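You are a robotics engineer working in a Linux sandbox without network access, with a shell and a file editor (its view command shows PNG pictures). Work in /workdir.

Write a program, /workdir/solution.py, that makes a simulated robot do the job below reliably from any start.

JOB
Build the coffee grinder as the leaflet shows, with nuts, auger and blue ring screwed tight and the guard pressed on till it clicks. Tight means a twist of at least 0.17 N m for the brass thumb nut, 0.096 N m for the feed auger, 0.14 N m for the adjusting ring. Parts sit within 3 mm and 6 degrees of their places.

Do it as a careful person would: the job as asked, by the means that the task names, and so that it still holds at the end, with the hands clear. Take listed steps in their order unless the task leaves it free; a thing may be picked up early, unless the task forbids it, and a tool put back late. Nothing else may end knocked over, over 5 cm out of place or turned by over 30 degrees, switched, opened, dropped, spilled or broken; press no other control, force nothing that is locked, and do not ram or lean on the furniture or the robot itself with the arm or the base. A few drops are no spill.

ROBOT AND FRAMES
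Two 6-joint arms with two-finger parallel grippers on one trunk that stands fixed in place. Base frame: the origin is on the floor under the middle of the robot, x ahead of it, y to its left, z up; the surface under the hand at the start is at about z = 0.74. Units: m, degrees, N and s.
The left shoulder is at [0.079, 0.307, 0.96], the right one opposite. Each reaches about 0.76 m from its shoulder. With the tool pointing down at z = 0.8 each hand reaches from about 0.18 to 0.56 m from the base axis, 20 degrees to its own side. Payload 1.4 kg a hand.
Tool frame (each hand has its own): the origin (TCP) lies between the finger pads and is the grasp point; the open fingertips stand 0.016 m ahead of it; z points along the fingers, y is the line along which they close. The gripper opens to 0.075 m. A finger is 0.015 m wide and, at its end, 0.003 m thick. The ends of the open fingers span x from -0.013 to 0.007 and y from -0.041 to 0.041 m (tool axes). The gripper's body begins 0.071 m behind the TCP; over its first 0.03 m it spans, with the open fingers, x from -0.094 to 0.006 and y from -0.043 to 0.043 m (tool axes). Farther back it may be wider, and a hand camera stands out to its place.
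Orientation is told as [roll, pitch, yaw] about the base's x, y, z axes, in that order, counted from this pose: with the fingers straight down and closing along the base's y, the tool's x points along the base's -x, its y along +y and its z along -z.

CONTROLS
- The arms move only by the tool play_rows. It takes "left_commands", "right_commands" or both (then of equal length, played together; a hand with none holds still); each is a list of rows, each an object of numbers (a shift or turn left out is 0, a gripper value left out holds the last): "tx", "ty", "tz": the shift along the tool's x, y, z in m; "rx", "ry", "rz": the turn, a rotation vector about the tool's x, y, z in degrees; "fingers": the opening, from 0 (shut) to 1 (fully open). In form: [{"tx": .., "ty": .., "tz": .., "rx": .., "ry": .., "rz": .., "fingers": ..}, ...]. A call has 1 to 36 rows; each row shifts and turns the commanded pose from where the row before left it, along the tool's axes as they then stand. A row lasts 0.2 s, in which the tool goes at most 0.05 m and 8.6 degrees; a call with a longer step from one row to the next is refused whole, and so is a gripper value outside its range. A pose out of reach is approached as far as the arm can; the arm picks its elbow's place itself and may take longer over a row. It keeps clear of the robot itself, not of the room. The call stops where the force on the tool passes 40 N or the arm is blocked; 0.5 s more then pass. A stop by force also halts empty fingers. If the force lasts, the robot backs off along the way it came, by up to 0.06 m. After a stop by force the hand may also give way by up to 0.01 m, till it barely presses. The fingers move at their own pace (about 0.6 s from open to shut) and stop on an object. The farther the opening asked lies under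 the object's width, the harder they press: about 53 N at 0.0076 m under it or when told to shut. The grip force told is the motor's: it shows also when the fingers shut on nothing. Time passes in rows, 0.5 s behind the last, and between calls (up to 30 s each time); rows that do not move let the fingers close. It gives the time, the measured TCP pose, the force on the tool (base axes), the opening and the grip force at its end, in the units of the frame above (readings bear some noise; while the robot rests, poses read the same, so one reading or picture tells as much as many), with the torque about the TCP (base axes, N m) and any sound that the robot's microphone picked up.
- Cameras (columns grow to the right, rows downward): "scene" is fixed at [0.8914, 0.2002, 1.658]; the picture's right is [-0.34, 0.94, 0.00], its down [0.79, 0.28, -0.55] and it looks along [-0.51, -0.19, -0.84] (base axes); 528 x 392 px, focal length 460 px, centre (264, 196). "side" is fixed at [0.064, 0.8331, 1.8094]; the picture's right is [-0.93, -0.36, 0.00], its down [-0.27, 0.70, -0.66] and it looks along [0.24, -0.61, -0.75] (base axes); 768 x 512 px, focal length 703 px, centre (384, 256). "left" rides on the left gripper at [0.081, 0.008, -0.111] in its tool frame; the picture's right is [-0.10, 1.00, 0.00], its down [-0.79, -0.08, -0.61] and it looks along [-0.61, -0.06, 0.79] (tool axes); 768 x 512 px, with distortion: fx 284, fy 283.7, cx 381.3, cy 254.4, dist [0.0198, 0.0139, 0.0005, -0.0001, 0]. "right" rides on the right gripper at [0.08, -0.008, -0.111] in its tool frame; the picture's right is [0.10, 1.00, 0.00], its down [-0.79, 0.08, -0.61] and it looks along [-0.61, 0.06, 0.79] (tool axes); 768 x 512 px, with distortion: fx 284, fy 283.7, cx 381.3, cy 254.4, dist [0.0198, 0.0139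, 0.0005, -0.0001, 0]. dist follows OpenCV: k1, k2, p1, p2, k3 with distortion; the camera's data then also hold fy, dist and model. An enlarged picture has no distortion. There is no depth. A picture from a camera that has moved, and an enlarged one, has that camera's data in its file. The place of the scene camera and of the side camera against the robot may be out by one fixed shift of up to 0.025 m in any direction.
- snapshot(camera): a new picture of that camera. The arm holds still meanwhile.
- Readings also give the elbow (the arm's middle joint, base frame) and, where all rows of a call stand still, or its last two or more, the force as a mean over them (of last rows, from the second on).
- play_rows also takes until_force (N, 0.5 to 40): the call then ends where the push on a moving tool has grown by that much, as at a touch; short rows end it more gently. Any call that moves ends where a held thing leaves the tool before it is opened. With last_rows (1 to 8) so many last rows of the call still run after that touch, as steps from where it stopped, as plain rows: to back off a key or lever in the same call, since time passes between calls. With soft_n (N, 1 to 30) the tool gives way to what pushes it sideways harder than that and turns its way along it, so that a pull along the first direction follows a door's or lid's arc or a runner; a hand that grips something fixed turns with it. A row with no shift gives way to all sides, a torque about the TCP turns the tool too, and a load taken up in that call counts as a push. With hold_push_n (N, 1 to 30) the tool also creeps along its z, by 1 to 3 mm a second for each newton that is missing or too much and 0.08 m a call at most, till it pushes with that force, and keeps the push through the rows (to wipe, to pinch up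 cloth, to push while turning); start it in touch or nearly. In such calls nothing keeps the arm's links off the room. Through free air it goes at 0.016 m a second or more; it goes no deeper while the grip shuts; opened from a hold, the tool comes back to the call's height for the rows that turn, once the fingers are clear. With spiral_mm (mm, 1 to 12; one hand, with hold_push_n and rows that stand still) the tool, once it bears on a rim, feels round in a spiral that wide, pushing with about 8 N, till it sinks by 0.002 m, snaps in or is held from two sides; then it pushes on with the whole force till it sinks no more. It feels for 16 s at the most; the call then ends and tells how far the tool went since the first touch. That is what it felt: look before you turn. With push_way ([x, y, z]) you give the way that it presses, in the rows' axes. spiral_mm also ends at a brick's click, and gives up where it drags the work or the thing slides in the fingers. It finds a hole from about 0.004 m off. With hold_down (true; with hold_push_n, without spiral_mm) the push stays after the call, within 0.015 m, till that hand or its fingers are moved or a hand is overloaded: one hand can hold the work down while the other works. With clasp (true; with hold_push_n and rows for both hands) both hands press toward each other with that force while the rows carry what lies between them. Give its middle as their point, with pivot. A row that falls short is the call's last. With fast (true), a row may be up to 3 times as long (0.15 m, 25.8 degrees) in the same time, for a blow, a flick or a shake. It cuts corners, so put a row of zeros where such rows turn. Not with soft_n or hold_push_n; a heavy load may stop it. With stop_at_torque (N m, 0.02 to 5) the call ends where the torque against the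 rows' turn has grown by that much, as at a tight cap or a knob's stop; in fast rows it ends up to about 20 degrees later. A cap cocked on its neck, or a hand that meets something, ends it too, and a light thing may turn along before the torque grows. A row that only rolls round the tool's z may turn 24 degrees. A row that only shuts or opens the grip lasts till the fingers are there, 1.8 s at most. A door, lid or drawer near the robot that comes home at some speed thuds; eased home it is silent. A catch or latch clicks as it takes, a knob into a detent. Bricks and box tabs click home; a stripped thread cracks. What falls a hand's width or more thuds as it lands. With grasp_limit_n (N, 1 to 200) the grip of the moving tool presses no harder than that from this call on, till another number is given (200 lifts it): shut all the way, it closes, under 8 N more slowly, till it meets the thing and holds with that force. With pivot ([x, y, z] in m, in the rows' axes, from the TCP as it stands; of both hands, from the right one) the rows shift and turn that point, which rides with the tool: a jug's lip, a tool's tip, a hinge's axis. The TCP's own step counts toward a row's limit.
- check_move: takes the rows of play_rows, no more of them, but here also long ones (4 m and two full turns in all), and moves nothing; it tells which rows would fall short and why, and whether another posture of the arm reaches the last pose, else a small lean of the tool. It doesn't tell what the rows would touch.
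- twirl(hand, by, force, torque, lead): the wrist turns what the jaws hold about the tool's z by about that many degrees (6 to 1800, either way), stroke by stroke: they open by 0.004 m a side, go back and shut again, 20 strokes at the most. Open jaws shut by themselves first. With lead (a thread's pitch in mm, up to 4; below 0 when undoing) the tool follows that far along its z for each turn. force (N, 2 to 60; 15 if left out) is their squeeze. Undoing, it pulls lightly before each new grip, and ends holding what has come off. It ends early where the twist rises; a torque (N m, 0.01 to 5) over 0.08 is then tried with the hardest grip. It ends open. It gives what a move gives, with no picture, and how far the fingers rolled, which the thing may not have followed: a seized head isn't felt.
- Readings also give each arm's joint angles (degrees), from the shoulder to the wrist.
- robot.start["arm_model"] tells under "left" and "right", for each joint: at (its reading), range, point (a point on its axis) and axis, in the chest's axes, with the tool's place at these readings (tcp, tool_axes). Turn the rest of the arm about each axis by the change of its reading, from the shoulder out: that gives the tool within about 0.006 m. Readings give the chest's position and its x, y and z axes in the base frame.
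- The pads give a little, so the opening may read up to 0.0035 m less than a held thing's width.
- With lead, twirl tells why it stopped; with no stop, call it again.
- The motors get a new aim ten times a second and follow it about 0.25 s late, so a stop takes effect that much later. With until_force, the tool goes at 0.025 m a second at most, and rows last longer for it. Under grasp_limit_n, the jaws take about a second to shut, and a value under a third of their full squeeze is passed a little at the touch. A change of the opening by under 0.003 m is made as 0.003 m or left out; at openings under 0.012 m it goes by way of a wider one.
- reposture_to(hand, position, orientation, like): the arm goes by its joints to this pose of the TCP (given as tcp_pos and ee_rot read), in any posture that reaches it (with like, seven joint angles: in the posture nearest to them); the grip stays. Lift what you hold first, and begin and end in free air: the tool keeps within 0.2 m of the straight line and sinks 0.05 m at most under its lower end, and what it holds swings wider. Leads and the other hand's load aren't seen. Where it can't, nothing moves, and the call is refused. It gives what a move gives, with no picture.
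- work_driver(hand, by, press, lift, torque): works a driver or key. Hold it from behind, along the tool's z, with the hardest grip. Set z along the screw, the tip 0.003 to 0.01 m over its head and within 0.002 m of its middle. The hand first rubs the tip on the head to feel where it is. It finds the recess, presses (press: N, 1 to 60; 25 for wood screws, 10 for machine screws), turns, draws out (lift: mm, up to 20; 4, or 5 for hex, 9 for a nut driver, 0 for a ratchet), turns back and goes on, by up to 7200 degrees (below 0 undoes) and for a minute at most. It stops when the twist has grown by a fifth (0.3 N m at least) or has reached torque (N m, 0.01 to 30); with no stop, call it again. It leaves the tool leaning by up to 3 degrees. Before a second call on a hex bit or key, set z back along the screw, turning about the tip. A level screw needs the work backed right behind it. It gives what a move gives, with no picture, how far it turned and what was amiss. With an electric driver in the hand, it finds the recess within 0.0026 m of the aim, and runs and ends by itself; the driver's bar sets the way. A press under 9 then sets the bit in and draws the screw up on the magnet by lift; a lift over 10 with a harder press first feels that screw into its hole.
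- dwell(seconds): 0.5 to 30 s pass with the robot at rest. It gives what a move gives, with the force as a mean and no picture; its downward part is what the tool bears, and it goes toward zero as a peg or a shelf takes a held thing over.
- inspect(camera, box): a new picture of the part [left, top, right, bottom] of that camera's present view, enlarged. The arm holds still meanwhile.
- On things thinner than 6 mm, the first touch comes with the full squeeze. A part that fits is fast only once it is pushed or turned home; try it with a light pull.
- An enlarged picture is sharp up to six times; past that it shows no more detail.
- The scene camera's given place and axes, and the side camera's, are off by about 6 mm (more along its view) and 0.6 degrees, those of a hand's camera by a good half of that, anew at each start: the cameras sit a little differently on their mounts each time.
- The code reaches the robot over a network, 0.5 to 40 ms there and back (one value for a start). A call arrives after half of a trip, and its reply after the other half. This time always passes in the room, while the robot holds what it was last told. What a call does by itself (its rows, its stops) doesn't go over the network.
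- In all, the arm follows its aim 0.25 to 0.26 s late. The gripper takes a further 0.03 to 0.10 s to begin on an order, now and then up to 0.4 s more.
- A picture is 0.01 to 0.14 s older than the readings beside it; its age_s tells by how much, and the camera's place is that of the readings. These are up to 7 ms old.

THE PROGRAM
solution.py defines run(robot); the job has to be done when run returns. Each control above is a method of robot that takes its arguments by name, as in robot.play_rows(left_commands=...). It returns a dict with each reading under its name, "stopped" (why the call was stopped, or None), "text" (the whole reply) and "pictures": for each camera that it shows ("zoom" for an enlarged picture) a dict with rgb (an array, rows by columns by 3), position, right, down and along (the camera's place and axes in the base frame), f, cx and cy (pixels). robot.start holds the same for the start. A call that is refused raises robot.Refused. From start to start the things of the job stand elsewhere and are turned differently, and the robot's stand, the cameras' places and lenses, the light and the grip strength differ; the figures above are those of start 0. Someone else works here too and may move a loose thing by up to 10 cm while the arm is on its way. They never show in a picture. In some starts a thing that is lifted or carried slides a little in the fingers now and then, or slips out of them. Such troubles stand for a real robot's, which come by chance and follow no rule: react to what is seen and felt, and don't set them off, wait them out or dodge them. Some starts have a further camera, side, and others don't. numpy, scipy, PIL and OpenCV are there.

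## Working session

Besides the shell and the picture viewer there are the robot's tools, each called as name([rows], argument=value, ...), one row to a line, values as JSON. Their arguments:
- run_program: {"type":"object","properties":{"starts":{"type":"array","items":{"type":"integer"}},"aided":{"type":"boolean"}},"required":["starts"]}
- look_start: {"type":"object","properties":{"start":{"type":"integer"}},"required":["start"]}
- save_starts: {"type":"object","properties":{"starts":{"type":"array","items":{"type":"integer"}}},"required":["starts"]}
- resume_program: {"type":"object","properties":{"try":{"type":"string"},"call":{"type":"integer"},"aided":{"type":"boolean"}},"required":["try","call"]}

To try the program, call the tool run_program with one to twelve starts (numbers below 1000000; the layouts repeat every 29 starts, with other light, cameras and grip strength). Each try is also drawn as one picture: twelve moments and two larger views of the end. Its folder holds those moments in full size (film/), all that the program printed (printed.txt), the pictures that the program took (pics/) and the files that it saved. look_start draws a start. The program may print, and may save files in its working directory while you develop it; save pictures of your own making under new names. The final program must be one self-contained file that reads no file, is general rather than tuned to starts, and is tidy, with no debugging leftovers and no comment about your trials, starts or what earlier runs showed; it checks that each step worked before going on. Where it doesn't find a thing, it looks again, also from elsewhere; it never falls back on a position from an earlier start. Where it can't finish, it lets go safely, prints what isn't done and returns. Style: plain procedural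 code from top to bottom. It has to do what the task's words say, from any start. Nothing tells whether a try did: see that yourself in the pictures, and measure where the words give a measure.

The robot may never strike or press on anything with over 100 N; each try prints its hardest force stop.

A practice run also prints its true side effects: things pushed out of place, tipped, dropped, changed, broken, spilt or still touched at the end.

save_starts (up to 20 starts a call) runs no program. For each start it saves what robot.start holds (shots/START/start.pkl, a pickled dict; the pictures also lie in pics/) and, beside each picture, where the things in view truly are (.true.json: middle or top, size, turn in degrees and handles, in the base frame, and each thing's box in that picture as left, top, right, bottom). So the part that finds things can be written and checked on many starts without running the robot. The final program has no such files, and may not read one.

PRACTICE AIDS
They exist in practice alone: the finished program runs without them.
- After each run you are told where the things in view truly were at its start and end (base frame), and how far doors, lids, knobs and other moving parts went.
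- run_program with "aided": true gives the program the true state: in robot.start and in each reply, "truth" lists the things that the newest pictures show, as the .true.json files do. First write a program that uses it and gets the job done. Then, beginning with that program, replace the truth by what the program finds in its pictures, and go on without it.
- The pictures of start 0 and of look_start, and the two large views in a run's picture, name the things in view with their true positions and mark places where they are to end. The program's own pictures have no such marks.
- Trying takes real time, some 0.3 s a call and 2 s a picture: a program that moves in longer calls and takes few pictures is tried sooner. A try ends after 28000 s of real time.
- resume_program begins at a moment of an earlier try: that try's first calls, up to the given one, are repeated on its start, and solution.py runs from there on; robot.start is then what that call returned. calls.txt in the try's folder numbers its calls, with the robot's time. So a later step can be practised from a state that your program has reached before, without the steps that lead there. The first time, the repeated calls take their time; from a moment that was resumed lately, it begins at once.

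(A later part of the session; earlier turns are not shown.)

```bash
cd /workdir; cat src/42_find.py
```

```text
# ---------------------------------------------------------------- finding things

def thing(kind, pose):
    return Record(kind=kind, pose=pose, seat=None, refused=[])


def parts_of(kind):
    return [item for item in job.things if item.kind is kind]


def centre_of(item):
    return carried(item.pose, item.kind.middle)


def extent(kind):
    return np.hypot(kind.radius, kind.height / 2)


def ground_height(points):
    """The height of table and boards under points, with the boards' edges smoothed."""
    flat = np.asarray(points) * [1, 1, 0] + UP * (TABLE + BOARD) / 2
    inside = [np.min(TRAY.solids[0].half[:2] - np.abs(carried(inverse(board.pose), flat)[..., :2]), -1)
              for board in job.boards]
    return TABLE + (BOARD - TABLE) * np.clip(0.5 + np.max(inside + [flat[..., 0] * 0 - 1], 0) / (12 * MM), 0, 1)


def open_pixels(view):
    if not hasattr(view, "open"):
        view.open = 1 - cv2.dilate(hand_shadow(view, view), np.ones((7, 7), np.uint8))
    return view.open


def steepest(views, points, count, values):
    """For each point, what values(view) holds at it in the views that look down on it best."""
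    costs, found = [], []
    for view in views:
        pixels, way = pixels_of(view, points), points - view.pose[:3, 3]
        seen = (sample(open_pixels(view), pixels) > 0) & (way @ view.pose[:3, 2] > 0)
        costs.append(np.where(seen, dot(way, way) / np.abs(way[..., 2]), np.inf).astype(np.float32))
        found.append(sample(values(view), pixels) * seen[..., None])
    return np.take_along_axis(np.array(found), np.argsort(costs, 0)[:count, ..., None], 0)


def views_on(views, point, radius, count):
    """The views that show the surroundings of a point best."""
    ring = point + np.array([level(angle) for angle in np.arange(8) * np.pi / 4] + [UP * 0]) * radius
    costs = []
    for view in views:
        way = point - view.pose[:3, 3]
        seen = np.mean(sample(open_pixels(view), pixels_of(view, ring)[None]) > 0) * (way @ view.pose[:3, 2] > 0)
        costs.append(dot(way, way) / abs(way[2]) / max(seen, 1e-3) ** 2)
    return [views[k] for k in np.argsort(costs)[:count] if costs[k] < 2]


def grid(low, high, step, height):
    x, y = np.meshgrid(np.arange(low[0], high[0], step), np.arange(low[1], high[1], step), indexing="ij")
    return np.dstack([x, y, x * 0 + height])


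def tint(rgb):
    """Brightness, and red and blue against green, as logarithms."""
    return cv2.transform(cv2.log(rgb + np.float32(12)), np.array([[0, 1, 0], [1, -1, 0], [0, -1, 1.0]]))


def map_ground(views):
    """Learns each camera's colour of the table, and finds the table's outline and the two boards."""
    cells = grid((0.14, -0.62), (0.84, 0.72), 4 * MM, BOARD)
    for arm in job.arms:
        colours = tint(steepest([view for view in views if view.arm is arm], cells, 1, lambda view: view.rgb)[0])
        colours = colours[(colours[..., 0] > 4.3) & (np.abs(cells[..., 1] - arm.side * 0.2) < 0.3)]
        arm.table = np.median(colours[colours[:, 1] < np.percentile(colours[:, 1], 10) + 0.12], 0)
    colours = steepest(views, cells, 1, lambda view: tint(view.rgb) - view.arm.table)[0]
    green = np.float32((np.abs(colours[..., 1]) < 0.1) & (np.abs(colours[..., 2]) < 0.15) & (colours[..., 0] > -1))
    wood = np.float32((colours[..., 1] > 0.12) & (colours[..., 2] < -0.12))
    shape, scores = grid((-0.2, -0.2), (0.2, 0.2), 4 * MM, 0) + [2 * MM, 2 * MM, 0], []
    yaws = np.arange(-30, 31, 2) * DEG
    for yaw in yaws:
        out = np.max(np.abs(shape @ turn(UP * yaw))[..., :2] - TRAY.solids[0].half[:2], -1)
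        inner, outer = np.float32((out < 0) & (out > -0.04)), np.float32((out > 0) & (out < 0.025))
        scores.append(cv2.filter2D(wood, -1, inner / inner.sum()) + cv2.filter2D(green, -1, outer / outer.sum()))
    scores, job.boards = np.array(scores), []
    for _ in range(2):
        k, i, j = np.unravel_index(scores.argmax(), scores.shape)
        scores[:, :, np.abs(cells[0, :, 1] - cells[i, j, 1]) < 0.3] = 0
        pose = frame(turn(UP * yaws[k]), [*cells[i, j, :2], TABLE])
        found = fit(TRAY.solids, pose, views_on(views, pose[:3, 3], 0.12, 6), 0.22, (3, 1.5), LYING_FLAT)
        job.boards.append(thing(TRAY, found.pose))
    job.cells = cells
    job.table = cv2.morphologyEx(np.uint8(green + (ground_height(cells) > TABLE) > 0), cv2.MORPH_OPEN, np.ones((4, 4)))


def looks(view):
    """For each pixel: its tint against the table's, and how much more than plain ground or a straight edge it shows."""
    xx, xy, yy = cv2.split(cv2.GaussianBlur(slopes_of(view.rgb), (0, 0), 4))
    corners = np.sqrt(np.maximum((xx + yy) / 2 - cv2.magnitude((xx - yy) / 2, xy), 0))
    return np.dstack([tint(view.rgb) - view.arm.table, corners])


def chart(views, low, high):
    """What the pictures agree on, over the ground between two corners."""
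    cells = grid(low, high, 3 * MM, 0)
    cells[..., 2] = ground_height(cells)
    values = np.median(steepest(views, cells + UP * 7 * MM, 3, looks), 0)
    return Record(cells=cells, colour=values[..., :3], busy=np.minimum(values[..., 3], 0.04), views=views)


def colour_gap(kind, colour):
    return (((colour - kind.colour) / [0.4, 0.13, 0.17]) ** 2).sum(-1)


def likely_spots(kind, ground, allowed, count):
    blur = np.clip(0.6 * kind.radius, 4 * MM, 25 * MM) / (3 * MM)
    alike = np.float32(np.exp(-0.5 * colour_gap(kind, ground.colour)) * allowed)
    likely = cv2.GaussianBlur(alike, (0, 0), blur) * cv2.GaussianBlur(np.float32(ground.busy * allowed), (0, 0), blur) ** 2
    peaks = (likely == cv2.dilate(likely, np.ones((7, 7)))) & (likely > 0.01 * likely.max())
    return ground.cells[peaks][np.argsort(-likely[peaks])[:count]]


def resting_turns(kind):
    steps = {0: 1, 1: 40, 3: 12}[kind.folds]
    turns = [turn(UP * k * 2 * np.pi / steps / max(kind.folds, 1)) for k in range(steps)]
    for tilt in kind.tilts:
        steps = int(16 * np.sin(tilt * DEG) ** 0.7) or 1
        turns += [turn(level(k * 2 * np.pi / steps) * tilt * DEG) for k in range(steps)]
    return turns


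def rough_outline(kind, eye, spacing):
    """The outline as from about that direction, kept for further use."""
    rise = round(angle_between(eye, UP) / (8 * DEG))
    side = round(heading(eye) / (30 * DEG)) % 12 if kind.folds else 0
    if (rise, side, spacing) not in kind.outlines:
        eye_at = kind.middle + turn(UP * side * 30 * DEG) @ turn([0, rise * 8 * DEG, 0]) @ UP * 0.28
        kind.outlines[rise, side, spacing] = np.array(outline(kind.solids, eye_at, spacing))
    return kind.outlines[rise, side, spacing] @ turn(UP * (0 if kind.folds else -heading(eye)))


def edge_patches(views, centre, radius, grain):
    """Patches that tell, for eight directions, how surely such an edge runs near each pixel."""
    parts = [part for part in (patch(view, centre, radius, grain) for view in views) if part]
    for part in parts:
        maps = []
        for angle in np.arange(8) * np.pi / 8:
            strength = edge_strength(part.slopes, np.float32(np.cos(angle)), np.float32(np.sin(angle)))
            clear = cv2.dilate(strength ** 2 / (strength ** 2 + 0.03 ** 2), np.ones((2, 2)))
            clear = cv2.GaussianBlur(clear, (0, 0), 0.8) - 0.5 * cv2.GaussianBlur(clear, (0, 0), 5)
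            maps.append(np.where(part.free > 0, clear, np.float32(0.05)))
        part.maps, part.grain = np.array(maps), grain
    return parts


def agreement(part, points, ways, moves):
    """How well edges lie on those of a patch, for each of some shifts in pixels."""
    pixels, normals = projected_edges(part, points, ways)
    bins = np.int32(np.rint(np.arctan2(normals[:, 1], normals[:, 0]) / (np.pi / 8))) % 8
    strides = [1, part.free.shape[1]]
    spots = np.int32(np.rint(pixels)) @ strides + bins * part.free.size
    return part.maps.take(spots[:, None] + moves @ strides, mode="clip").mean(0)


def scan(kind, parts, centre, radius):
    """Slides the kind's outline over the ground round centre. Gives (score, pose) for each way that it may lie."""
    if not parts:
        return []
    places = grid(centre - radius, centre + radius + 1e-6, 1.5 * parts[0].grain, 0).reshape(-1, 3)
    places[:, 2] = ground_height(places)
    places = np.concatenate([places + UP * rise * MM for rise in ((0, 7) if kind in (WASHER, PADDLE, CONE) else (0,))])
    moves = [np.int32(np.rint(pixels_of(part, places + kind.middle) - pixels_of(part, centre + kind.middle)))
             for part in parts]
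    found = []
    for rotation in resting_turns(kind):
        origin = -(kind.hull @ rotation[2]).min() * UP - (rotation @ kind.middle) * [1, 1, 0]
        pose, total = frame(rotation, centre + origin), 0
        for part, move in zip(parts, moves):
            eye = carried(inverse(pose), part.pose[:3, 3]) - kind.middle
            points, ways = rough_outline(kind, eye, max(2 * MM, round(kind.radius / 6, 3)))
            total = total + agreement(part, carried(pose, points), ways @ rotation.T, move)
        found.append((total.max() / len(parts), frame(rotation, places[total.argmax()] + origin)))
    return sorted(found, key=lambda pair: -pair[0])


def slid(solids, pose, view, centre, radius, reach, cover=()):
    """The pose shifted across the line of sight to where a picture bears it out best."""
    grain = reach / 12
    for part in edge_patches([view], centre, radius + reach, grain):
        points, ways = outline(solids, carried(inverse(pose), view.pose[:3, 3]), 4 * grain, placed(cover, inverse(pose)))
        points, ways = carried(pose, points), ways @ pose[:3, :3].T
        seen = sample(part.free, pixels_of(part, points)[None])[0] > 0 if len(points) else []
        if np.any(seen):
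            moves = np.mgrid[-12:13, -12:13].reshape(2, -1).T
            move = moves[np.argmax(agreement(part, points[seen], ways[seen], moves) - 2e-4 * dot(moves, moves))]
            depth = (centre - view.pose[:3, 3]) @ view.pose[:3, 2]
            return shifted(pose, view.pose[:3, :2] @ move * depth / part.f)
    return pose


def colour_of(kind, pose, views):
    """A part's brightness, redness and blueness against those of the table."""
    inside = (kind.hull[::3] + kind.hull[::3][::-1] * 0.1) / 1.1
    inside = carried(pose, inside[clearance(kind.solids, inside) < 0])
    colours = []
    for view in views:
        pixels = pixels_of(view, inside)[None]
        colours.append((tint(sample(view.rgb, pixels)) - view.arm.table)[sample(open_pixels(view), pixels) > 0])
    return np.median(np.concatenate(colours + [np.zeros((1, 3))]), 0)


def rating(kind, found, views):
    """How well a fit's edges and colour bear the kind out."""
    return found.score - min(0.025 * colour_gap(kind, colour_of(kind, found.pose, views)), 0.3)


def refit(kind, pose, views, grains, cover=()):
    spread = LYING_ANYHOW if kind.tilts else LYING_FLAT
    return fit(kind.solids, pose, views, extent(kind) + kind.height / 2, grains, spread, cover)


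def guesses(kind, views, spots, count):
    """Fits of the kind near the spots, the best first."""
    reach, scans = min(0.7 * kind.radius, 20 * MM) + 6 * MM, []
    grain = np.clip(kind.radius / 25, 1.2 * MM, 2.4 * MM)
    for spot in spots:
        near = views_on(views, spot, kind.radius, 4)
        for score, pose in scan(kind, edge_patches(near, spot, reach + extent(kind), grain), spot, reach)[:1]:
            scans.append((rating(kind, Record(score=score, pose=pose), near), pose, near))
    found = []
    for _, pose, near in sorted(scans, key=lambda entry: -entry[0])[:count]:
        found.append(refit(kind, pose, near, (grain / MM, grain / MM / 1.5)))
        found[-1].rating = rating(kind, found[-1], near)
    return sorted(found, key=lambda guess: -guess.rating)


def covered(item, points, margin):
    """Whether the ground at the points lies under a thing or close to it."""
    if item.kind.folds:
        solids = placed(item.kind.solids, item.pose)
        gaps = [clearance(solids, points + UP * rise * MM) for rise in (2, 15, 23)]
        return (np.min(gaps, 0) < margin) | (flat_length(points - item.pose[:3, 3]) < 25 * MM)
    return flat_length(points - centre_of(item)) < item.kind.radius + margin


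def beside_boards(points):
    return np.min([np.max(np.abs(carried(inverse(board.pose), points)[..., :2]) - TRAY.solids[0].half[:2], -1)
                   for board in job.boards], 0)


def find_base(views):
    middle, scans = np.mean([board.pose[:3, 3] for board in job.boards], 0), []
    for ahead in (-0.03, 0.05, 0.13):
        spot = middle + [ahead, 0, 0]
        scans += scan(BASE, edge_patches(views_on(views, spot, 0.06, 4), spot, 0.17, 3 * MM), spot, 0.045)[:3]
    found = [refit(BASE, pose, views_on(views, pose[:3, 3], 0.06, 4), (3, 2))
             for _, pose in sorted(scans, key=lambda pair: -pair[0])[:4]]
    return max(found, key=lambda guess: guess.score)


def find_parts(views, kinds):
    """Looks for parts on and round the boards."""
    ground = chart(views, (0.2, -0.56), (0.8, 0.66))
    off = np.abs(ground.cells - np.mean([board.pose[:3, 3] for board in job.boards], 0))
    allowed = (beside_boards(ground.cells) < 0.05) | ((off[..., 0] < 0.19) & (off[..., 1] < 0.2))
    for item in job.things:
        allowed &= ~covered(item, ground.cells, 4 * MM)
    for kind in kinds:
        spots = likely_spots(kind, ground, allowed, int(np.clip(0.15 / kind.radius, 3, 16)))
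        wanted = len(kind.seats)
        for guess in guesses(kind, views, spots, wanted + 2):
            item = thing(kind, guess.pose)
            if wanted and not any(covered(other, centre_of(item) * [1, 1, 0] + UP * BOARD, 2 * MM) for other in job.things):
                job.things.append(item)
                item.rating = guess.rating
                allowed &= ~covered(item, ground.cells, 4 * MM)
                wanted -= 1


def landmarks(item, views):
    """The middle of a thing that lies flat, put at its true height, and the rays on which the pictures show it."""
    kind, radius = item.kind, extent(item.kind) + item.kind.height / 2
    near = [view for view in views_on(views, centre_of(item), kind.radius / 2, 9) if norm(view.pose[:3, 3] - centre_of(item)) < 0.42]
    found = fit(kind.solids, item.pose, near, radius, (1.2, 0.8), LYING_FLAT, slack=0.8 * MM)
    point, sightings = carried(found.pose, kind.middle), []
    for k, shift in found.shifts.items():
        view = near[k]
        part = patch(view, found.pose[:3, 3], radius, 0.7 * MM)
        part.shift = shift
        own = fit_level(kind.solids, found.pose, [part], 0.7 * MM, [1e-6] * 6, slack=2 * MM, windows=(1.5, 1, 1))
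        if own.score > 0.4 and own.count > 30:
            ray = (point - view.pose[:3, 3]) @ view.pose[:3, :3] + [*own.shifts[0], 0]
            sightings.append(([other is view for other in views].index(True), unit(ray)))
    foot = TABLE if kind is BASE else ground_height(point) + (7 * MM if kind in (WASHER, PADDLE) else 0)
    return [(np.array([*point[:2], foot + kind.height / 2]), sightings)] if len(sightings) > 2 else []


def recalibrate(views, pairs):
    """Takes the things found so far as landmarks, and finds them again with the better geometry."""
    marks = [mark for item in job.things if slant(item.pose) < 4 * DEG
             and (item is job.base or beside_boards(centre_of(item)) < 0) for mark in landmarks(item, views)]
    items = job.boards + job.things
    nearest = [views_on(views, centre_of(item), item.kind.radius / 2, 5) for item in items]
    before = [[inverse(view.pose) @ item.pose for view in near] for item, near in zip(items, nearest)]
    calibrate(views, pairs, marks)
    for item, near, poses in zip(items, nearest, before):
        place = np.mean([(view.pose @ pose)[:3, 3] for view, pose in zip(near, poses)], 0)
        if slant(item.pose) < 4 * DEG:
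            place[2] = TABLE if item.kind in (BASE, TRAY) else ground_height(place) + 7 * MM * (item.kind in (WASHER, PADDLE))
            item.pose = frame(turn(UP * heading(item.pose[:, 0])), place)
        item.pose = refit(item.kind, frame(item.pose[:3, :3], place), near, (2.5, 1.5, 1)).pose
```

```bash
cd /workdir; cat src/50_plan.py src/60_look.py
```

```text
# ---------------------------------------------------------------- getting about

def things():
    held = [arm.held for arm in job.arms]
    return [item for item in job.things if item not in held]


def other(arm):
    return job.arms[arm is job.arms[0]]


def floor_under(points):
    """The height of the tallest thing within a finger's length of each point."""
    floor = np.full(points.shape[:-1], BOARD + 20 * MM)
    for item in things():
        top = (item.kind.hull[::5] @ item.pose[2, :3]).max() + item.pose[2, 3]
        floor = np.maximum(floor, top - 2 * np.maximum(flat_length(points - centre_of(item)) - item.kind.radius - 0.03, 0))
    return floor


def hand_points(arm, pose):
    points = gripper_corners(arm.opening)
    if arm.held:
        points = np.concatenate([points, carried(arm.held.grasp, arm.held.kind.hull[::15])])
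    return carried(pose, points)


def headroom(arm, pose):
    points = hand_points(arm, pose)
    return np.min(points[:, 2] - floor_under(points))


def arm_points(arm, joints):
    pose, points, _ = chain(arm, joints)
    return np.concatenate([hand_points(arm, pose), points[3:], [(points[2] + points[3]) / 2]])


def arms_apart(arm, joints, rival_joints):
    return np.linalg.norm(arm_points(arm, joints)[:, None] - arm_points(other(arm), rival_joints), axis=-1).min()


def park(arm):
    travel(arm, tool_pose([0.25, arm.side * 0.42, 0.95], 0), polite=False, pace=2)


def travel(arm, goal, opening=None, polite=True, pace=1):
    """Goes to a pose by the joints, with the shoulder raising the hand over all that lies between."""
    start, end = true_joints(arm), joint_path(arm, [goal])[0]
    path = np.linspace(start, end, 9)
    for joints in path:
        for _ in range(8):
            pose, points, _ = chain(arm, joints)
            missing = 18 * MM - headroom(arm, pose)
            if missing < 2 * MM:
                break
            joints[1] -= missing / flat_length(pose[:3, 3] - points[1])
    if polite and min(arms_apart(arm, joints, true_joints(other(arm))) for joints in [*path, end]) < 0.09:
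        park(other(arm))
    follow(arm, [*path, end], opening, learn=True, pace=pace)


def viewpoint(arm, point, yaw, distance, leans=(20, 30, 10, 40, 0, 50)):
    """A pose with the fingers pointing at point, as nearly along yaw (from the arm's own bearing) as can be had."""
    for extra in (0, 0.04, 0.09):
        for share in (1, 0.7, 0.4, 0):
            for lean in leans:
                pose = tool_pose(point, bearing(arm, point) + share * yaw, lean * DEG) @ frame(None, -UP * (distance + extra))
                if postures(arm, pose)[1] > 0 and headroom(arm, pose) > 10 * MM:
                    return pose
    raise Failed("the %s hand finds no place to look from" % arm.name)


# ---------------------------------------------------------------- choosing grasps

SPINS = np.arange(0, 360, 5) * DEG
LEANS = np.arange(-125, 126, 5) * DEG
GRASP_TURNS = np.array([[tool_pose([0, 0, 0], spin, lean) for lean in LEANS] for spin in SPINS])
BITES = (7 * MM, 5 * MM, 3 * MM, 1.5 * MM)
SPARE = 9 * MM
HOVER = 5 * MM


def grasp_table(kind):
    """Tool poses in a part's axes by grip, spin and lean; each grip's width and how little it is liked."""
    table, widths, dislike = [], [], []
    for rank, grip in enumerate(kind.grips):
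        for bite in BITES:
            table.append(GRASP_TURNS.copy())
            table[-1][..., :3, 3] = grip[:3] - GRASP_TURNS[..., :3, 2] * (TIP - bite)
            widths.append(grip[3])
            dislike.append(2 * min(rank, 2) + 4 * MM / bite)
    return np.array(table), widths, np.array(dislike)


def strain(arm, poses, width, rise):
    """What it costs to stand at each pose and to rise from it; infinite where that can't be done."""
    cost = np.full(poses.shape[:-2], np.inf)
    down = poses[..., 2, 2] < -0.4
    poses = poses[down]
    lowest = (poses[:, 2, :3] @ gripper_corners(width + SPARE).T + poses[:, 2, 3:]
             - np.tile([0, 0, 2, 8, 8, 8, 8, 8, 8, 8], 2) * MM).min(1)
    joints, room = postures(arm, poses)
    room = np.minimum(room, postures(arm, frame(None, UP * rise) @ poses)[1])
    own = (np.arccos(np.clip(-poses[:, 2, 2], -1, 1)) / (30 * DEG)) ** 2 + ((joints[:, 4] - np.pi / 2) / (25 * DEG)) ** 2
    own += (joints[:, 5] / (80 * DEG)) ** 2 + 1.5 * np.exp(-room.clip(0) / (8 * DEG)) + 0.8 * poses[:, 2, 0]
    cost[down] = np.where((room > 0) & (lowest > ground_height(poses[:, :3, 3]) + 1 * MM), own, np.inf)
    return cost


def cloud_near(point, skip):
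    clouds = [carried(item.pose, item.kind.hull) for item in things()
              if item is not skip and flat_length(centre_of(item) - point) < 0.16 + item.kind.radius]
    cloud = np.concatenate(clouds + [[UP * 9]])
    return cloud[(flat_length(cloud - point) < 0.06) | (np.arange(len(cloud)) % 3 == 0)]


def room_at(pose, opening, cloud):
    return clearance([gripper(pose, opening)], cloud).min()


def cramp(pose, width, cloud, own):
    """What the nearness of other things adds to a pick's cost."""
    room = np.inf
    for rise, spare in ((0, SPARE), (0, 2 * MM), (8 * MM, SPARE), (22 * MM, SPARE)):
        at = shifted(pose, UP * rise)
        room = min(room, room_at(at, width + spare, own) + (1 if rise or spare == SPARE else 4) * MM)
        if room > 1.5 * MM:
            room = min(room, room_at(at, width + spare, cloud))
        if room < 1.5 * MM:
            return np.inf
    return 3 * np.exp(-(room - 1.5 * MM) / (1.5 * MM))


def stop_height(pose, width, cloud, most):
    """How far above its seat a part has to be let go for the fingers to keep clear."""
    def clear(stop):
        return all(room_at(shifted(pose, UP * (stop + rise)), width + spare, cloud) > 1 * MM
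                   for rise, spare in ((0, 5 * MM), (0, 0), (6 * MM, 5 * MM), (20 * MM, 5 * MM)))

    if clear(0):
        return 0.0
    if most <= 0 or not clear(most):
        return np.inf
    low, high = 0.0, most
    while high - low > 0.7 * MM:
        low, high = (low, (low + high) / 2) if clear((low + high) / 2) else ((low + high) / 2, high)
    return high


def plan_with(arm, item, goal, entry, slants, bound):
    """The arm's best way to take a thing to goal, which it may reach turned as its folds allow, and slanted."""
    kind, folds = item.kind, item.kind.folds or len(SPINS)
    table, widths, dislike = grasp_table(kind)
    picks, places = item.pose @ table, goal @ table
    pick = np.array([strain(arm, poses, width, 30 * MM) for poses, width in zip(picks, widths)]) + dislike[:, None, None]
    if not np.isfinite(pick).any():
        return None
    place = np.array([strain(arm, poses, width, entry + 20 * MM) for poses, width in zip(places, widths)])
    for bad_arm, bad in item.refused:
        if bad_arm is arm:
            pick += 4 * (dot(picks[..., :3, 0], bad[:3, 0]) > 0.94)
    own, around, there = carried(item.pose, kind.hull), cloud_near(centre_of(item), item), cloud_near(goal[:3, 3], item)
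    picked, stops, best = set(), {}, None
    for _ in range(1500):
        best_pick, best_place = [costs.reshape(len(table), folds, -1, len(LEANS)).min(1) for costs in (pick, place)]
        total = np.array([best_pick + np.roll(best_place, -step, 2) + abs(step) for step in slants])
        which, grip, spin, lean = np.unravel_index(total.argmin(), total.shape)
        if total.min() >= bound:
            break
        period, end_lean = len(SPINS) // folds, (lean + slants[which]) % len(LEANS)
        start = grip, spin + period * pick[grip, spin::period, lean].argmin(), lean
        end = grip, spin + period * place[grip, spin::period, end_lean].argmin(), end_lean
        before = pick[start] + place[end]
        if start not in picked:
            picked.add(start)
            pick[start] += cramp(picks[start], widths[grip], around, own)
        if end not in stops and np.isfinite(pick[start]):
            stops[end] = stop_height(places[end], widths[grip], there, entry - 3 * MM)
            place[end] += 1.2 * np.sqrt(stops[end] / (20 * MM))
        cost = total.min() + pick[start] + place[end] - before
        if cost < bound:
            bound = cost - 0.8
            best = Record(arm=arm, cost=cost, pick=picks[start], place=places[end], width=widths[grip],
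                          stop=stops[end], grasp=inverse(table[start]))
    return best


def plan(item, goal, entry=0.0, slants=(0,)):
    best = None
    for arm in sorted(job.arms, key=lambda arm: span(arm, centre_of(item))):
        best = plan_with(arm, item, goal, entry, slants, best.cost if best else np.inf) or best
    return best


# ---------------------------------------------------------------- looking

SURVEY = [(0.32, 0.44, 0.93, 10, -5, 0), (0.45, 0.48, 0.92, 75, 10, 0), (0.47, 0.42, 0.93, -20, 15, 14),
          (0.47, 0.32, 0.93, 85, 0, -10), (0.56, 0.30, 0.92, 5, 28, -10), (0.52, 0.13, 0.92, 25, 25, 5),
          (0.45, 0.20, 0.93, -90, 0, 0), (0.42, 0.04, 0.92, -45, 10, 15), (0.38, 0.08, 0.93, 50, 0, 0),
          (0.29, 0.18, 0.91, 15, -18, -10)]


def tour(arm):
    """Pictures of the arm's half of the table from many sides."""
    views = []
    for x, y, z, yaw, lean, roll in SURVEY:
        travel(arm, tool_pose([x, arm.side * y, z], arm.side * yaw * DEG, lean * DEG, arm.side * roll * DEG), pace=2)
        views.append(look(arm))
    park(arm)
    return views


def survey():
    """Finds the arms' true geometry, the boards, the base and the parts."""
    views = [arm.lens for arm in job.arms]
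    for arm in job.arms:
        park(arm)
    for arm in job.arms:
        views += tour(arm)
        seat_camera(arm, [view for view in views if view.arm is arm])
    pairs = matched_rays(views)
    calibrate(views, pairs)
    map_ground(views)
    job.base = thing(BASE, find_base(views).pose)
    job.base.seat = np.eye(4)
    job.things.append(job.base)
    find_parts(views, (CHAMBER, GUARD, CARRIER, RING, GASKET, PADDLE, GEAR, BURR))
    recalibrate(views, pairs)
    find_parts(views, (NUT, CONE, WASHER, AUGER, SPRING))


def ball(centre, radius):
    return centre + unit(np.random.default_rng(0).normal(size=(60, 3))) * radius


def solids_of(items):
    return [solid for item in items for solid in placed(item.kind.solids, item.pose)]


def fine_grains(kind):
    return (2, 1.2, 0.7, 0.45) if kind.radius > 35 * MM else (1.2, 0.7, 0.4, 0.25)


def study(item):
    """Looks at a loose part closely from two sides. Tells how well the pictures bear it out."""
    kind, centre, views = item.kind, centre_of(item), []
    arm = min(job.arms, key=lambda arm: span(arm, centre))
    yaws = np.array([-40, 40]) * DEG
    for yaw in yaws[::-1] if arm.side * arm.joints[5] < 0 else yaws:
        travel(arm, viewpoint(arm, centre, yaw, 0.06 + 0.8 * kind.radius), OPEN, pace=2)
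        views.append(look_at(arm, ball(centre, extent(kind) + 16 * MM)))
    grains = fine_grains(kind)
    scans = scan(kind, edge_patches(views, centre, extent(kind) + 10 * MM, grains[1] * MM), centre, 8 * MM)
    poses = [item.pose] + [pose for _, pose in scans[:5 if kind.tilts else 1]]
    found = [refit(kind, pose, views, grains[:3]) for pose in poses]
    best = refit(kind, max(found, key=lambda guess: guess.score).pose, views, grains[2:])
    item.pose = best.pose
    return rating(kind, best, views)


def built():
    return [item for item in job.things if item.seat is not None]


def move_base(pose):
    for item in built():
        item.pose = pose @ item.seat


def fit_assembly(view, point, cover):
    """Where a picture shows the base with what is built on it."""
    solids = [solid for item in built() for solid in placed(item.kind.solids, item.seat)]
    start = frame(turn(UP * heading(job.base.pose[:, 0])), [*job.base.pose[:2, 3], TABLE])
    spread = (4 * MM, 4 * MM, 1 * MM, 0.3 * DEG, 0.3 * DEG, 2 * DEG)
    start = slid(solids, start, view, point, 0.12, 14 * MM, cover)
    sight = point - view.pose[:3, 3]
    start = shifted(start, sight * (TABLE - start[2, 3]) / sight[2] * (sight[2] < -0.6 * norm(sight)))
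    return fit(solids, start, [view], 0.16, (1.2, 0.6), spread, cover, slack=0.01 * MM)


def watch(arm, point):
    """Lets the other hand look on from its own side."""
    watcher = other(arm)
    for distance in (0.27, 0.33, 0.4):
        pose = viewpoint(watcher, point, -watcher.side * 25 * DEG, distance, (45, 35, 55, 25))
        if arms_apart(watcher, joint_path(watcher, [pose])[0], true_joints(arm)) > 0.1:
            break
    if angle_between(hand_pose(watcher)[:3, 2], point - hand_pose(watcher)[:3, 3]) > 14 * DEG or watcher.opening < 0.07:
        travel(watcher, pose, OPEN, polite=False, pace=2)


def two_views(arm, point, radius):
    """Pictures of the work by both hands, made to agree on the assembly. Tells also what covers the work in them."""
    hand = hand_pose(arm)
    cover = [gripper(hand, arm.opening)] + (placed(arm.held.kind.solids, hand @ arm.held.grasp) if arm.held else [])
    views = [look_at(eye, ball(point, radius)) for eye in (arm, other(arm))]
    for view in views:
        found = fit_assembly(view, point, cover)
        view.score = found.score
        if view.arm is arm:
            move_base(found.pose)
        else:
            change = job.base.pose @ inverse(found.pose)
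            view.pose, view.hand = change @ view.pose, change @ view.hand
    return views


def sight_held(arm):
    """Finds how a part that hangs over its seat sits in the fingers, and where the seat is."""
    item, kind = arm.held, arm.held.kind
    views = two_views(arm, carried(hand_pose(arm) @ item.grasp, -UP * 12 * MM), max(kind.radius + 10 * MM, 45 * MM))
    to_tool = inverse(views[0].hand)
    local = [altered(view, pose=to_tool @ view.pose, hand=to_tool @ view.hand) for view in views]
    cover = [gripper(np.eye(4), arm.opening)] + placed(solids_of(built()), to_tool)
    spread = (2.5 * MM, 0.6 * MM, 2.5 * MM, 2 * DEG, 6 * DEG, 3 * DEG)
    found = fit(kind.solids, item.grasp, local, extent(kind) + kind.height / 2, fine_grains(kind), spread, cover, 0.15 * MM)
    item.grasp = found.pose
    return found.score


def sight_seated(arm, item, heights):
    """Finds a part on the assembly, trying it at these heights over where it is believed to be."""
    kind = item.kind
    believed, item.seat = inverse(job.base.pose) @ item.pose, None
    views = two_views(arm, centre_of(item), max(kind.radius + 10 * MM, 45 * MM))
    cover = [gripper(hand_pose(arm), arm.opening)] + solids_of(built())
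    spread = (1.5 * MM, 1.5 * MM, 3 * MM, 4 * DEG, 4 * DEG, 3 * DEG)
    radius, grains = extent(kind) + kind.height / 2, fine_grains(kind)
    found = [fit(kind.solids, shifted(job.base.pose @ believed, UP * height), views, radius, grains[1:], spread, cover, 0.15 * MM)
             for height in heights]
    best = max(found, key=lambda guess: guess.score)
    item.pose, item.seat = best.pose, inverse(job.base.pose) @ best.pose
    return best.score
```

```bash
cd /workdir; cat src/70_work.py dev/devkit.py dev/x4.py dev/rd.py dev/ov.py dev/ed.py dev/mv.py dev/build.py
```

```text
# ---------------------------------------------------------------- handling parts

def seat_of(kind, number):
    """Where a part belongs, going by the part that it rests on."""
    host = {SPRING: CHAMBER, CARRIER: CHAMBER, BURR: CARRIER, RING: CARRIER, GASKET: RING, GUARD: RING}.get(kind)
    if host is None:
        return job.base.pose @ kind.seats[number]
    under = parts_of(host)[0].seat
    under = frame(turn(UP * heading(under[:, 0])), under[:3, 3])
    return job.base.pose @ under @ inverse(host.seats[0]) @ kind.seats[number]


def take(item, way):
    arm, kind = way.arm, item.kind
    grasp, over = way.grasp, UP * (kind.height + 8 * MM)
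    travel(arm, shifted(way.pick, UP * 25 * MM), way.width + SPARE, pace=2)
    view = look_at(arm, ball(centre_of(item), extent(kind) + 16 * MM))
    spread = (3 * MM, 3 * MM, 0.3 * MM, 1 * DEG, 1 * DEG, 2 * DEG)
    found = fit(kind.solids, item.pose, [view], extent(kind) + kind.height / 2, fine_grains(kind), spread, slack=0.05 * MM)
    if found.score < 0.15:
        raise Failed("the %s isn't under the hand" % kind.name)
    item.pose = found.pose
    pick = item.pose @ inverse(grasp)
    glide(arm, shifted(pick, UP * 8 * MM), learn=True)
    settle(arm, shifted(pick, UP * 8 * MM), UP * TIP, tolerance(1.5, 5, 2.5, 3), 2)
    glide(arm, pick)
    settle(arm, pick, UP * TIP, tolerance(1.8, 0.9, 3, 3), 3)
    set_fingers(arm, 0, kind.squeeze)
    if abs(arm.opening - way.width + 1 * MM) > 3.5 * MM and kind is not GASKET:
        raise Failed("the fingers missed the %s" % kind.name)
    item.grasp = inverse(hand_pose(arm)) @ item.pose
    item.grasp[1, 3] = grasp[1, 3]
    arm.held = item
    glide(arm, shifted(hand_pose(arm), UP * 28 * MM))


def lined_up(arm, seat):
    """The tool's pose that puts the held part on seat with the least turn."""
    item = arm.held
    spin = heading((inverse(seat) @ hand_pose(arm) @ item.grasp)[:, 0])
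    if item.kind.folds:
        spin -= wrap(spin, 2 * np.pi / item.kind.folds)
    return seat @ frame(turn(UP * spin)) @ inverse(item.grasp)


def height_over(arm, seat):
    return (hand_pose(arm) @ arm.held.grasp)[2, 3] - seat[2, 3]


def shoulder_sink(arm, point):
    """How a point of the tool moves for each radian that the shoulder alone lets it down."""
    pose, points, axes = chain(arm, true_joints(arm))
    return cross(axes[1], carried(pose, point) - points[1])


def sink(arm, point, depth, push=None):
    follow(arm, [true_joints(arm) + np.eye(6)[1] * depth / -shoulder_sink(arm, point)[2]], push=push)


def aim_over(arm, seat):
    """Sets the part where the shoulder alone will lower it onto its pin."""
    kind, foot = arm.held.kind, arm.held.grasp[:3, 3]
    slope = shoulder_sink(arm, foot)
    slope /= -slope[2]
    shear = np.eye(6)
    shear[:2, 2] = slope[:2]
    goal = shifted(lined_up(arm, seat), UP * (kind.entry - 1 * MM) - slope * (HOVER + 1 * MM))
    spin = np.clip(0.6 * MM / kind.radius / DEG, 0, 3) if kind.folds else 20
    return settle(arm, goal, foot, tolerance(0.55, 2.5, 1.5, spin) @ shear, 7)


def enter(arm, number):
    """Gets the held part onto its pin or into its bore."""
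    item, kind = arm.held, arm.held.kind
    for attempt in range(5):
        if sight_held(arm) < 0.12:
            raise Failed("the %s isn't seen in the fingers" % kind.name)
        seat = seat_of(kind, number)
        aim_over(arm, seat)
        sink(arm, item.grasp[:3, 3], height_over(arm, seat) - kind.entry + 5 * MM)
        if height_over(arm, seat) > kind.entry - 2.5 * MM:
            sink(arm, item.grasp[:3, 3], 3 * MM, -UP * 4)
        if height_over(arm, seat) < kind.entry - 2.5 * MM or kind in (NUT, AUGER, RING, GUARD):
            return seat
        sink(arm, item.grasp[:3, 3], -HOVER - 1 * MM)
    raise Failed("the %s doesn't go onto its place" % kind.name)


def let_go(arm, width):
    item = arm.held
    item.pose, arm.held = hand_pose(arm) @ item.grasp, None
    follow(arm, [true_joints(arm)])
    set_fingers(arm, width + 5 * MM)
    return item


def bring(item, way, number):
    arm, kind = way.arm, item.kind
    travel(arm, shifted(way.place @ way.grasp @ inverse(item.grasp), UP * (kind.entry + 9 * MM)), pace=1.5)
    watch(arm, way.place[:3, 3] + UP * kind.entry / 2)
    return enter(arm, number)


def withdraw(arm):
    top = max(carried(item.pose, item.kind.hull)[:, 2].max() for item in built())
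    hand = hand_pose(arm)
    glide(arm, shifted(hand, UP * max(top + 22 * MM - hand[2, 3], 25 * MM)), pace=1.5)
    set_fingers(arm, OPEN)


def lower_on(arm, way, seat):
    item = arm.held
    glide(arm, shifted(lined_up(arm, seat), UP * (way.stop - 1 * MM * (way.stop == 0))))
    let_go(arm, way.width)
    drop = item.pose[2, 3] - seat[2, 3]
    item.pose = shifted(item.pose, -UP * drop)
    withdraw(arm)
    return sight_seated(arm, item, np.arange(-2 * MM, max(drop, 0) + 5 * MM, 3.5 * MM))


def stroke_plan(item, low):
    """The longest run of tool poses, clockwise round a seated part, along which the fingers can hold it."""
    table, widths, dislike = grasp_table(item.kind)
    cloud, best = cloud_near(low, item), None
    for arm in sorted(job.arms, key=lambda arm: span(arm, low)):
        for poses, width, extra in zip(frame(None, low) @ table[:3], widths, dislike):
            cost = strain(arm, poses, width, item.kind.entry + 10 * MM)
            for lean in np.flatnonzero((LEANS > -1 * DEG) & (LEANS < 51 * DEG)):
                run = []
                for spin in range(2 * len(SPINS), 0, -1):
                    pose = poses[spin % len(SPINS), lean]
                    fits = np.isfinite(cost[spin % len(SPINS), lean]) and room_at(pose, width + 7 * MM, cloud) > 2 * MM
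                    run = run + [pose] if fits else []
                    merit = min(len(run), 42) - 4 * extra - LEANS[lean] / (5 * DEG) - 20 * span(arm, low)
                    if len(run) > 3 and (best is None or merit > best.merit):
                        best = Record(arm=arm, merit=merit, poses=run, width=width)
    if best is None:
        raise Failed("no hand can turn the %s" % item.kind.name)
    return best

import pickle, time, sys, os, glob, json, functools, traceback
np.set_printoptions(precision=2,suppress=True,linewidth=170)
KINDS={k.name:k for k in [TRAY,BASE]+LEAFLET}
def start_number(): return int(os.getcwd().split('start')[-1].split('_')[0])
class Proxy:
    def __init__(s,robot,calls=0): s.r=robot;s.calls=calls;s.Refused=robot.Refused;s.start=robot.start
    def __getattr__(s,name):
        def call(**k):
            out=getattr(s.r,name)(**k);s.calls+=1
            if 'clock' in out:
                odd=[l for l in out['text'].split('\n') if not any(l.startswith(w) for w in ('clock','left_','right_','chest'))and l.strip()]
                if out['stopped'] or any(w in out['text'] for w in ('click','thud','crack','reach','sound')): say('  !!',out['stopped'],*odd)
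            return out
        return call
T0=time.time()
def say(*a): print('%d t%.0f r%.0f'%(job.robot.calls,job.reply['clock'],time.time()-T0),*a,flush=True)
class Pk(pickle.Pickler):
    def persistent_id(s,o):
        if isinstance(o,Record) and KINDS.get(getattr(o,'name',0)) is o: return ('kind',o.name)
        if isinstance(o,Proxy) or (isinstance(o,np.ndarray) and o.ndim>=2 and o.shape[:2]==(512,768)): return ('none',0)
    def reducer_override(s,o):
        return (dict,(),None,None,iter([('__rec',1),*vars(o).items()])) if isinstance(o,Record) else NotImplemented
class Un(pickle.Unpickler):
    def persistent_load(s,p): return KINDS[p[1]] if p[0]=='kind' else None
def revive(o,memo):
    if id(o) in memo: return memo[id(o)]
    if isinstance(o,dict) and o.get('__rec'):
        r=memo[id(o)]=Record();vars(r).update({k:revive(v,memo) for k,v in o.items() if k!='__rec'});return r
    if isinstance(o,(list,tuple)): return type(o)(revive(v,memo) for v in o)
    if isinstance(o,dict): return {k:revive(v,memo) for k,v in o.items()}
    return o
def thaw(f): raw=Un(f).load();return revive(raw,{})
def checkpoint(tag=''):
    job.reply={k:v for k,v in job.reply.items() if k!='pictures'}
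    with open('ck%d.pkl'%job.robot.calls,'wb') as f: Pk(f).dump(job)
    say('CHECKPOINT',tag)
def restore(robot,run,call):
    vars(job).update(vars(thaw(open(f'/workdir/runs/{run}/ck{call}.pkl','rb'))));job.robot=Proxy(robot,call)
def begin(robot):
    job.robot=Proxy(robot); job.arms=[make_arm(h,robot.start) for h in ('right','left')];job.things=[]
    take_readings(robot.start)
    for a in job.arms: a.lens=make_view(a,robot.start['pictures'][a.name]);a.aim=a.joints.copy()
def mm(v): return np.round(np.asarray(v)/MM,1)
def rel(P,Q):
    e=inverse(Q)@P;return '%s tilt %.1f spin %.1f'%(mm(e[:3,3]),slant(e)/DEG,heading(e[:,0])/DEG)
def describe(P):
    if P is None: return 'NONE'
    f=lambda T:'l%d r%d y%d'%(np.arcsin(-T[2,0])/DEG,np.arcsin(T[2,1])/DEG,wrap(heading(-T[:,0])-bearing(P.arm,T[:3,3]))/DEG)
    return '%s c%.1f [%s]->[%s] stop %.0f w%.0f g%s'%(P.arm.name[0],P.cost,f(P.pick),f(P.place),P.stop/MM,P.width/MM,np.round(P.grasp[:3,3]/MM))
def state(a): return 'F %s T %s open %.1f grip %.0f'%(a.force,a.torque,a.opening/MM,job.reply[a.name+'_grip_force'])
def wrap_log(name,after,before=None):
    f=globals()[name]
    @functools.wraps(f)
    def g(*a,**k):
        b=before(*a,**k) if before else None
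        out=f(*a,**k);after(out,b,*a,**k);return out
    globals()[name]=g
def draw(view,groups,size=384):
    im=(255*(view.rgb/255.)**0.7).astype(np.uint8)
    for solids,cover,col in groups:
        p,w=outline(solids,view.pose[:3,3],1.2*MM,cover)
        for q in pixels_of(view,p): cv2.circle(im,tuple(np.int32(np.clip(q,-5000,5000)*16)),20,col,-1,cv2.LINE_AA,4)
    return im
RECENT=[]
def _view(out,b,*a,**k):
    out.call=job.robot.calls;RECENT.append(out);del RECENT[:-3]
wrap_log('make_view',_view)
def snap(tag,n,item,pose,others=True):
    views=RECENT[-n:];own=placed(item.kind.solids,pose);rest=solids_of([i for i in built() if i is not item]) if others else []
    hands=[gripper(hand_pose(a),a.opening) for a in job.arms] if others else []
    ims=[draw(v,[(own,rest+hands,(255,0,0))]+([(rest,own+hands,(0,255,255))] if rest else [])) for v in views]
    os.makedirs('ov',exist_ok=True);name='ov/%03d_%s_%s'%(job.robot.calls,tag,item.kind.name.replace(' ','')[-8:])
    cv2.imwrite(name+'.jpg',np.hstack(ims)[...,::-1],[1,88])
    with open(name+'.pkl','wb') as f: Pk(f).dump(Record(png=[cv2.imencode('.jpg',v.rgb,[1,97,cv2.IMWRITE_JPEG_SAMPLING_FACTOR,cv2.IMWRITE_JPEG_SAMPLING_FACTOR_444])[1] for v in views],views=views,item=item,pose=pose,things=job.things,arms=job.arms,boards=job.boards,base=job.base))
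def _study(out,b,item): say('study',item.kind.name,'%.2f'%out,'moved',mm(centre_of(item)-b),'at',mm(centre_of(item)),'tilt %.0f'%(slant(item.pose)/DEG));snap('study',2,item,item.pose,False)
wrap_log('study',_study,lambda item:centre_of(item))
def _held(out,b,arm):
    it=arm.held;say(' held %.2f'%out,'views',np.array([v.score for v in RECENT[-2:]]),'grasp change',mm(it.grasp[:3,3]-b[0][:3,3]),turn_vector(it.grasp[:3,:3]@b[0][:3,:3].T)/DEG,'base',rel(job.base.pose,b[1]));snap('held',2,it,hand_pose(arm)@it.grasp)
wrap_log('sight_held',_held,lambda arm:(arm.held.grasp.copy(),job.base.pose.copy()))
def _seated(out,b,arm,item,*a):
    s=min(item.kind.seats,key=lambda s:norm((s-item.seat)[:3,3]));say(' seated',item.kind.name,'%.2f'%out,np.array([v.score for v in RECENT[-2:]]),rel(item.seat,s));snap('seat',2,item,item.pose)
wrap_log('sight_seated',_seated)
def _settle(out,b,arm,goal,point,*a,**k):
    e=pose_error(goal@frame(None,point),hand_pose(arm)@frame(None,point));say('  settle %d moves'%(job.robot.calls-b[0]),'from',mm(b[1][:3]),'to %.1f'%out,mm(e[:3]),e[3:]/DEG)
wrap_log('settle',_settle,lambda arm,goal,point,*a,**k:(job.robot.calls,pose_error(goal@frame(None,point),hand_pose(arm)@frame(None,point))))
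def _sink(out,b,arm,point,depth,*a,**k): say('  sink',mm(depth),'went',mm(carried(hand_pose(arm),point)-b),state(arm))
wrap_log('sink',_sink,lambda arm,point,*a,**k:carried(hand_pose(arm),point))
wrap_log('set_fingers',lambda out,b,arm,o,*a,**k: o==0 and say('  shut',state(arm)))
wrap_log('plan',lambda out,b,item,*a,**k:say('plan',item.kind.name,describe(out)))
MOVES=[]
def _send(out,b,arm,aims,*a,**k): MOVES.append((job.robot.calls,arm.name,b,arm.aim.copy(),arm.joints.copy(),arm.force,arm.torque,arm.opening,arm.held and arm.held.kind.name))
wrap_log('send',_send,lambda arm,*a,**k:(arm.aim.copy(),arm.joints.copy()))
def finish(): pickle.dump(MOVES,open('moves.pkl','wb'))
def _survey(out,b):
    for a in job.arms: say(a.name,a.offset/DEG,turn_vector(a.stand[:3,:3])/DEG,'lag',a.lag/DEG,a.bias/DEG)
    say(*['%s %s t%d r%.2f;'%(i.kind.name,np.int32(centre_of(i)/MM),slant(i.pose)/DEG,getattr(i,'rating',0)) for i in job.things])
wrap_log('survey',_survey)
def simple(kind,number=0,item=None):
    item=item or min([i for i in parts_of(kind) if i.seat is None],key=lambda i:slant(i.pose))
    study(item);way=plan(item,seat_of(kind,number),kind.entry);take(item,way);seat=bring(item,way,number)
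    return item,way,seat
def strokes(item,seat,forces):
    plan_=stroke_plan(item,seat[:3,3]);arm=plan_.arm;say('strokes',arm.name,len(plan_.poses)*5,'lean',np.arcsin(-plan_.poses[0][2,0])/DEG)
    h=item.pose[2,3]-seat[2,3]
    travel(arm,shifted(plan_.poses[0],UP*(h+25*MM)),plan_.width+8*MM,pace=2);watch(arm,seat[:3,3])
    for force in forces:
        P=[shifted(p,UP*h) for p in plan_.poses]
        glide(arm,P[0],learn=True);settle(arm,P[0],UP*TIP,tolerance(1.5,1.2,3,5),2);set_fingers(arm,0,force)
        Q=joint_path(arm,P)
        for part in np.array_split(Q,3):
            follow(arm,part,push=-UP*2);say('   turn',mm((hand_pose(arm)@frame(None,UP*9*MM))[:3,3]-seat[:3,3]),state(arm))
        follow(arm,[true_joints(arm)]);set_fingers(arm,plan_.width+8*MM)
        follow(arm,Q[::-1],pace=2.5)
        sight_seated(arm,item,[0,-1.5*MM]);h=item.pose[2,3]-seat[2,3]
def run(robot):
    restore(robot,'012_start28',117)
    for a in job.arms: a.lag=LAG.copy();a.bias=np.zeros(6)
    try:
        sight_seated(job.arms[1],parts_of(CHAMBER)[0],[0])
        item,way,seat=simple(NUT,0);arm=way.arm;say('height',mm(height_over(arm,seat)))
        sight_held(arm);say('height',mm(height_over(arm,seat)))
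        let_go(arm,way.width);withdraw(arm);sight_seated(arm,item,[-3*MM,0,3*MM]);checkpoint('nut on')
        strokes(item,seat,[8]*5);checkpoint('turned')
    except Exception: traceback.print_exc(file=sys.stdout)
    finish()
"""Access to a run's checkpoints and snaps with the present code."""
import sys; sys.path.insert(0,'/workdir/dev')
exec(open('/workdir/dev/sol.py').read()+open('/workdir/dev/devkit.py').read().split('RECENT=[]')[0])
from vis0 import mosaic
import vis0
truth=lambda s: vis0.truth(s%29)
def ck(run,call): vars(job).update(vars(thaw(open(f'/workdir/runs/{run}/ck{call}.pkl','rb'))))
def picture(run,call):
    return cv2.imread(glob.glob(f'/workdir/runs/{run}/pics/%03d_*.png'%(call+1))[0])[...,::-1].copy()
def load_snap(pattern):
    f=sorted(glob.glob('/workdir/runs/'+pattern+'*.pkl'))[0];S=thaw(open(f,'rb'));run=f.split('/')[3]
    for v,p in zip(S.views,S.png): v.rgb=cv2.imdecode(p,1)
    job.things,job.arms,job.boards,job.base=S.things,S.arms,S.boards,S.base
    return S
import sys,glob,cv2,numpy as np
sys.path.insert(0,'/workdir/dev')
from vis0 import mosaic
# ov.py cols scale pattern...
F=[f for p in sys.argv[3:] for f in sorted(glob.glob('/workdir/runs/'+p))]
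ims=[cv2.imread(f)[...,::-1].copy() for f in F]
for i,f in zip(ims,F): cv2.putText(i,f.split('runs/')[1].replace('ov/',''),(5,28),0,0.9,(255,255,0),2)
mosaic(ims,int(sys.argv[1]),'v',float(sys.argv[2]))
def sub(p,a,b):
    p='/workdir/'+p;s=open(p).read();assert a in s,(p,a);open(p,'w').write(s.replace(a,b))
def cut(p,a,b,new):
    p='/workdir/'+p;s=open(p).read();i=s.index(a);j=s.index(b,i) if b else len(s);open(p,'w').write(s[:i]+new+s[j:])
def add(p,t): open('/workdir/'+p,'a').write(t)
import pickle,sys,numpy as np
np.set_printoptions(precision=2,suppress=True,linewidth=190,formatter={'float':'{:5.2f}'.format})
M=pickle.load(open(f'/workdir/runs/{sys.argv[1]}/moves.pkl','rb'));a,b=map(int,sys.argv[2:4])
for c,n,(aim0,j0),aim,j,F,T,o,h in M:
    if a<=c<=b: print(c,n[0],'lead',np.degrees(aim-j0),'went',np.degrees(j-j0),'lag',np.degrees(aim-j),np.round(F,1))
import sys,glob
src=''.join(open(f).read() for f in sorted(glob.glob('/workdir/src/*.py')))
open('/workdir/dev/sol.py','w').write(src)
if len(sys.argv)>1:
    extra=''.join('\n'+open('/workdir/dev/'+a).read() for a in sys.argv[1:] if a!='final')
    open('/workdir/solution.py','w').write(src.rstrip('\n')+'\n'+extra)
```

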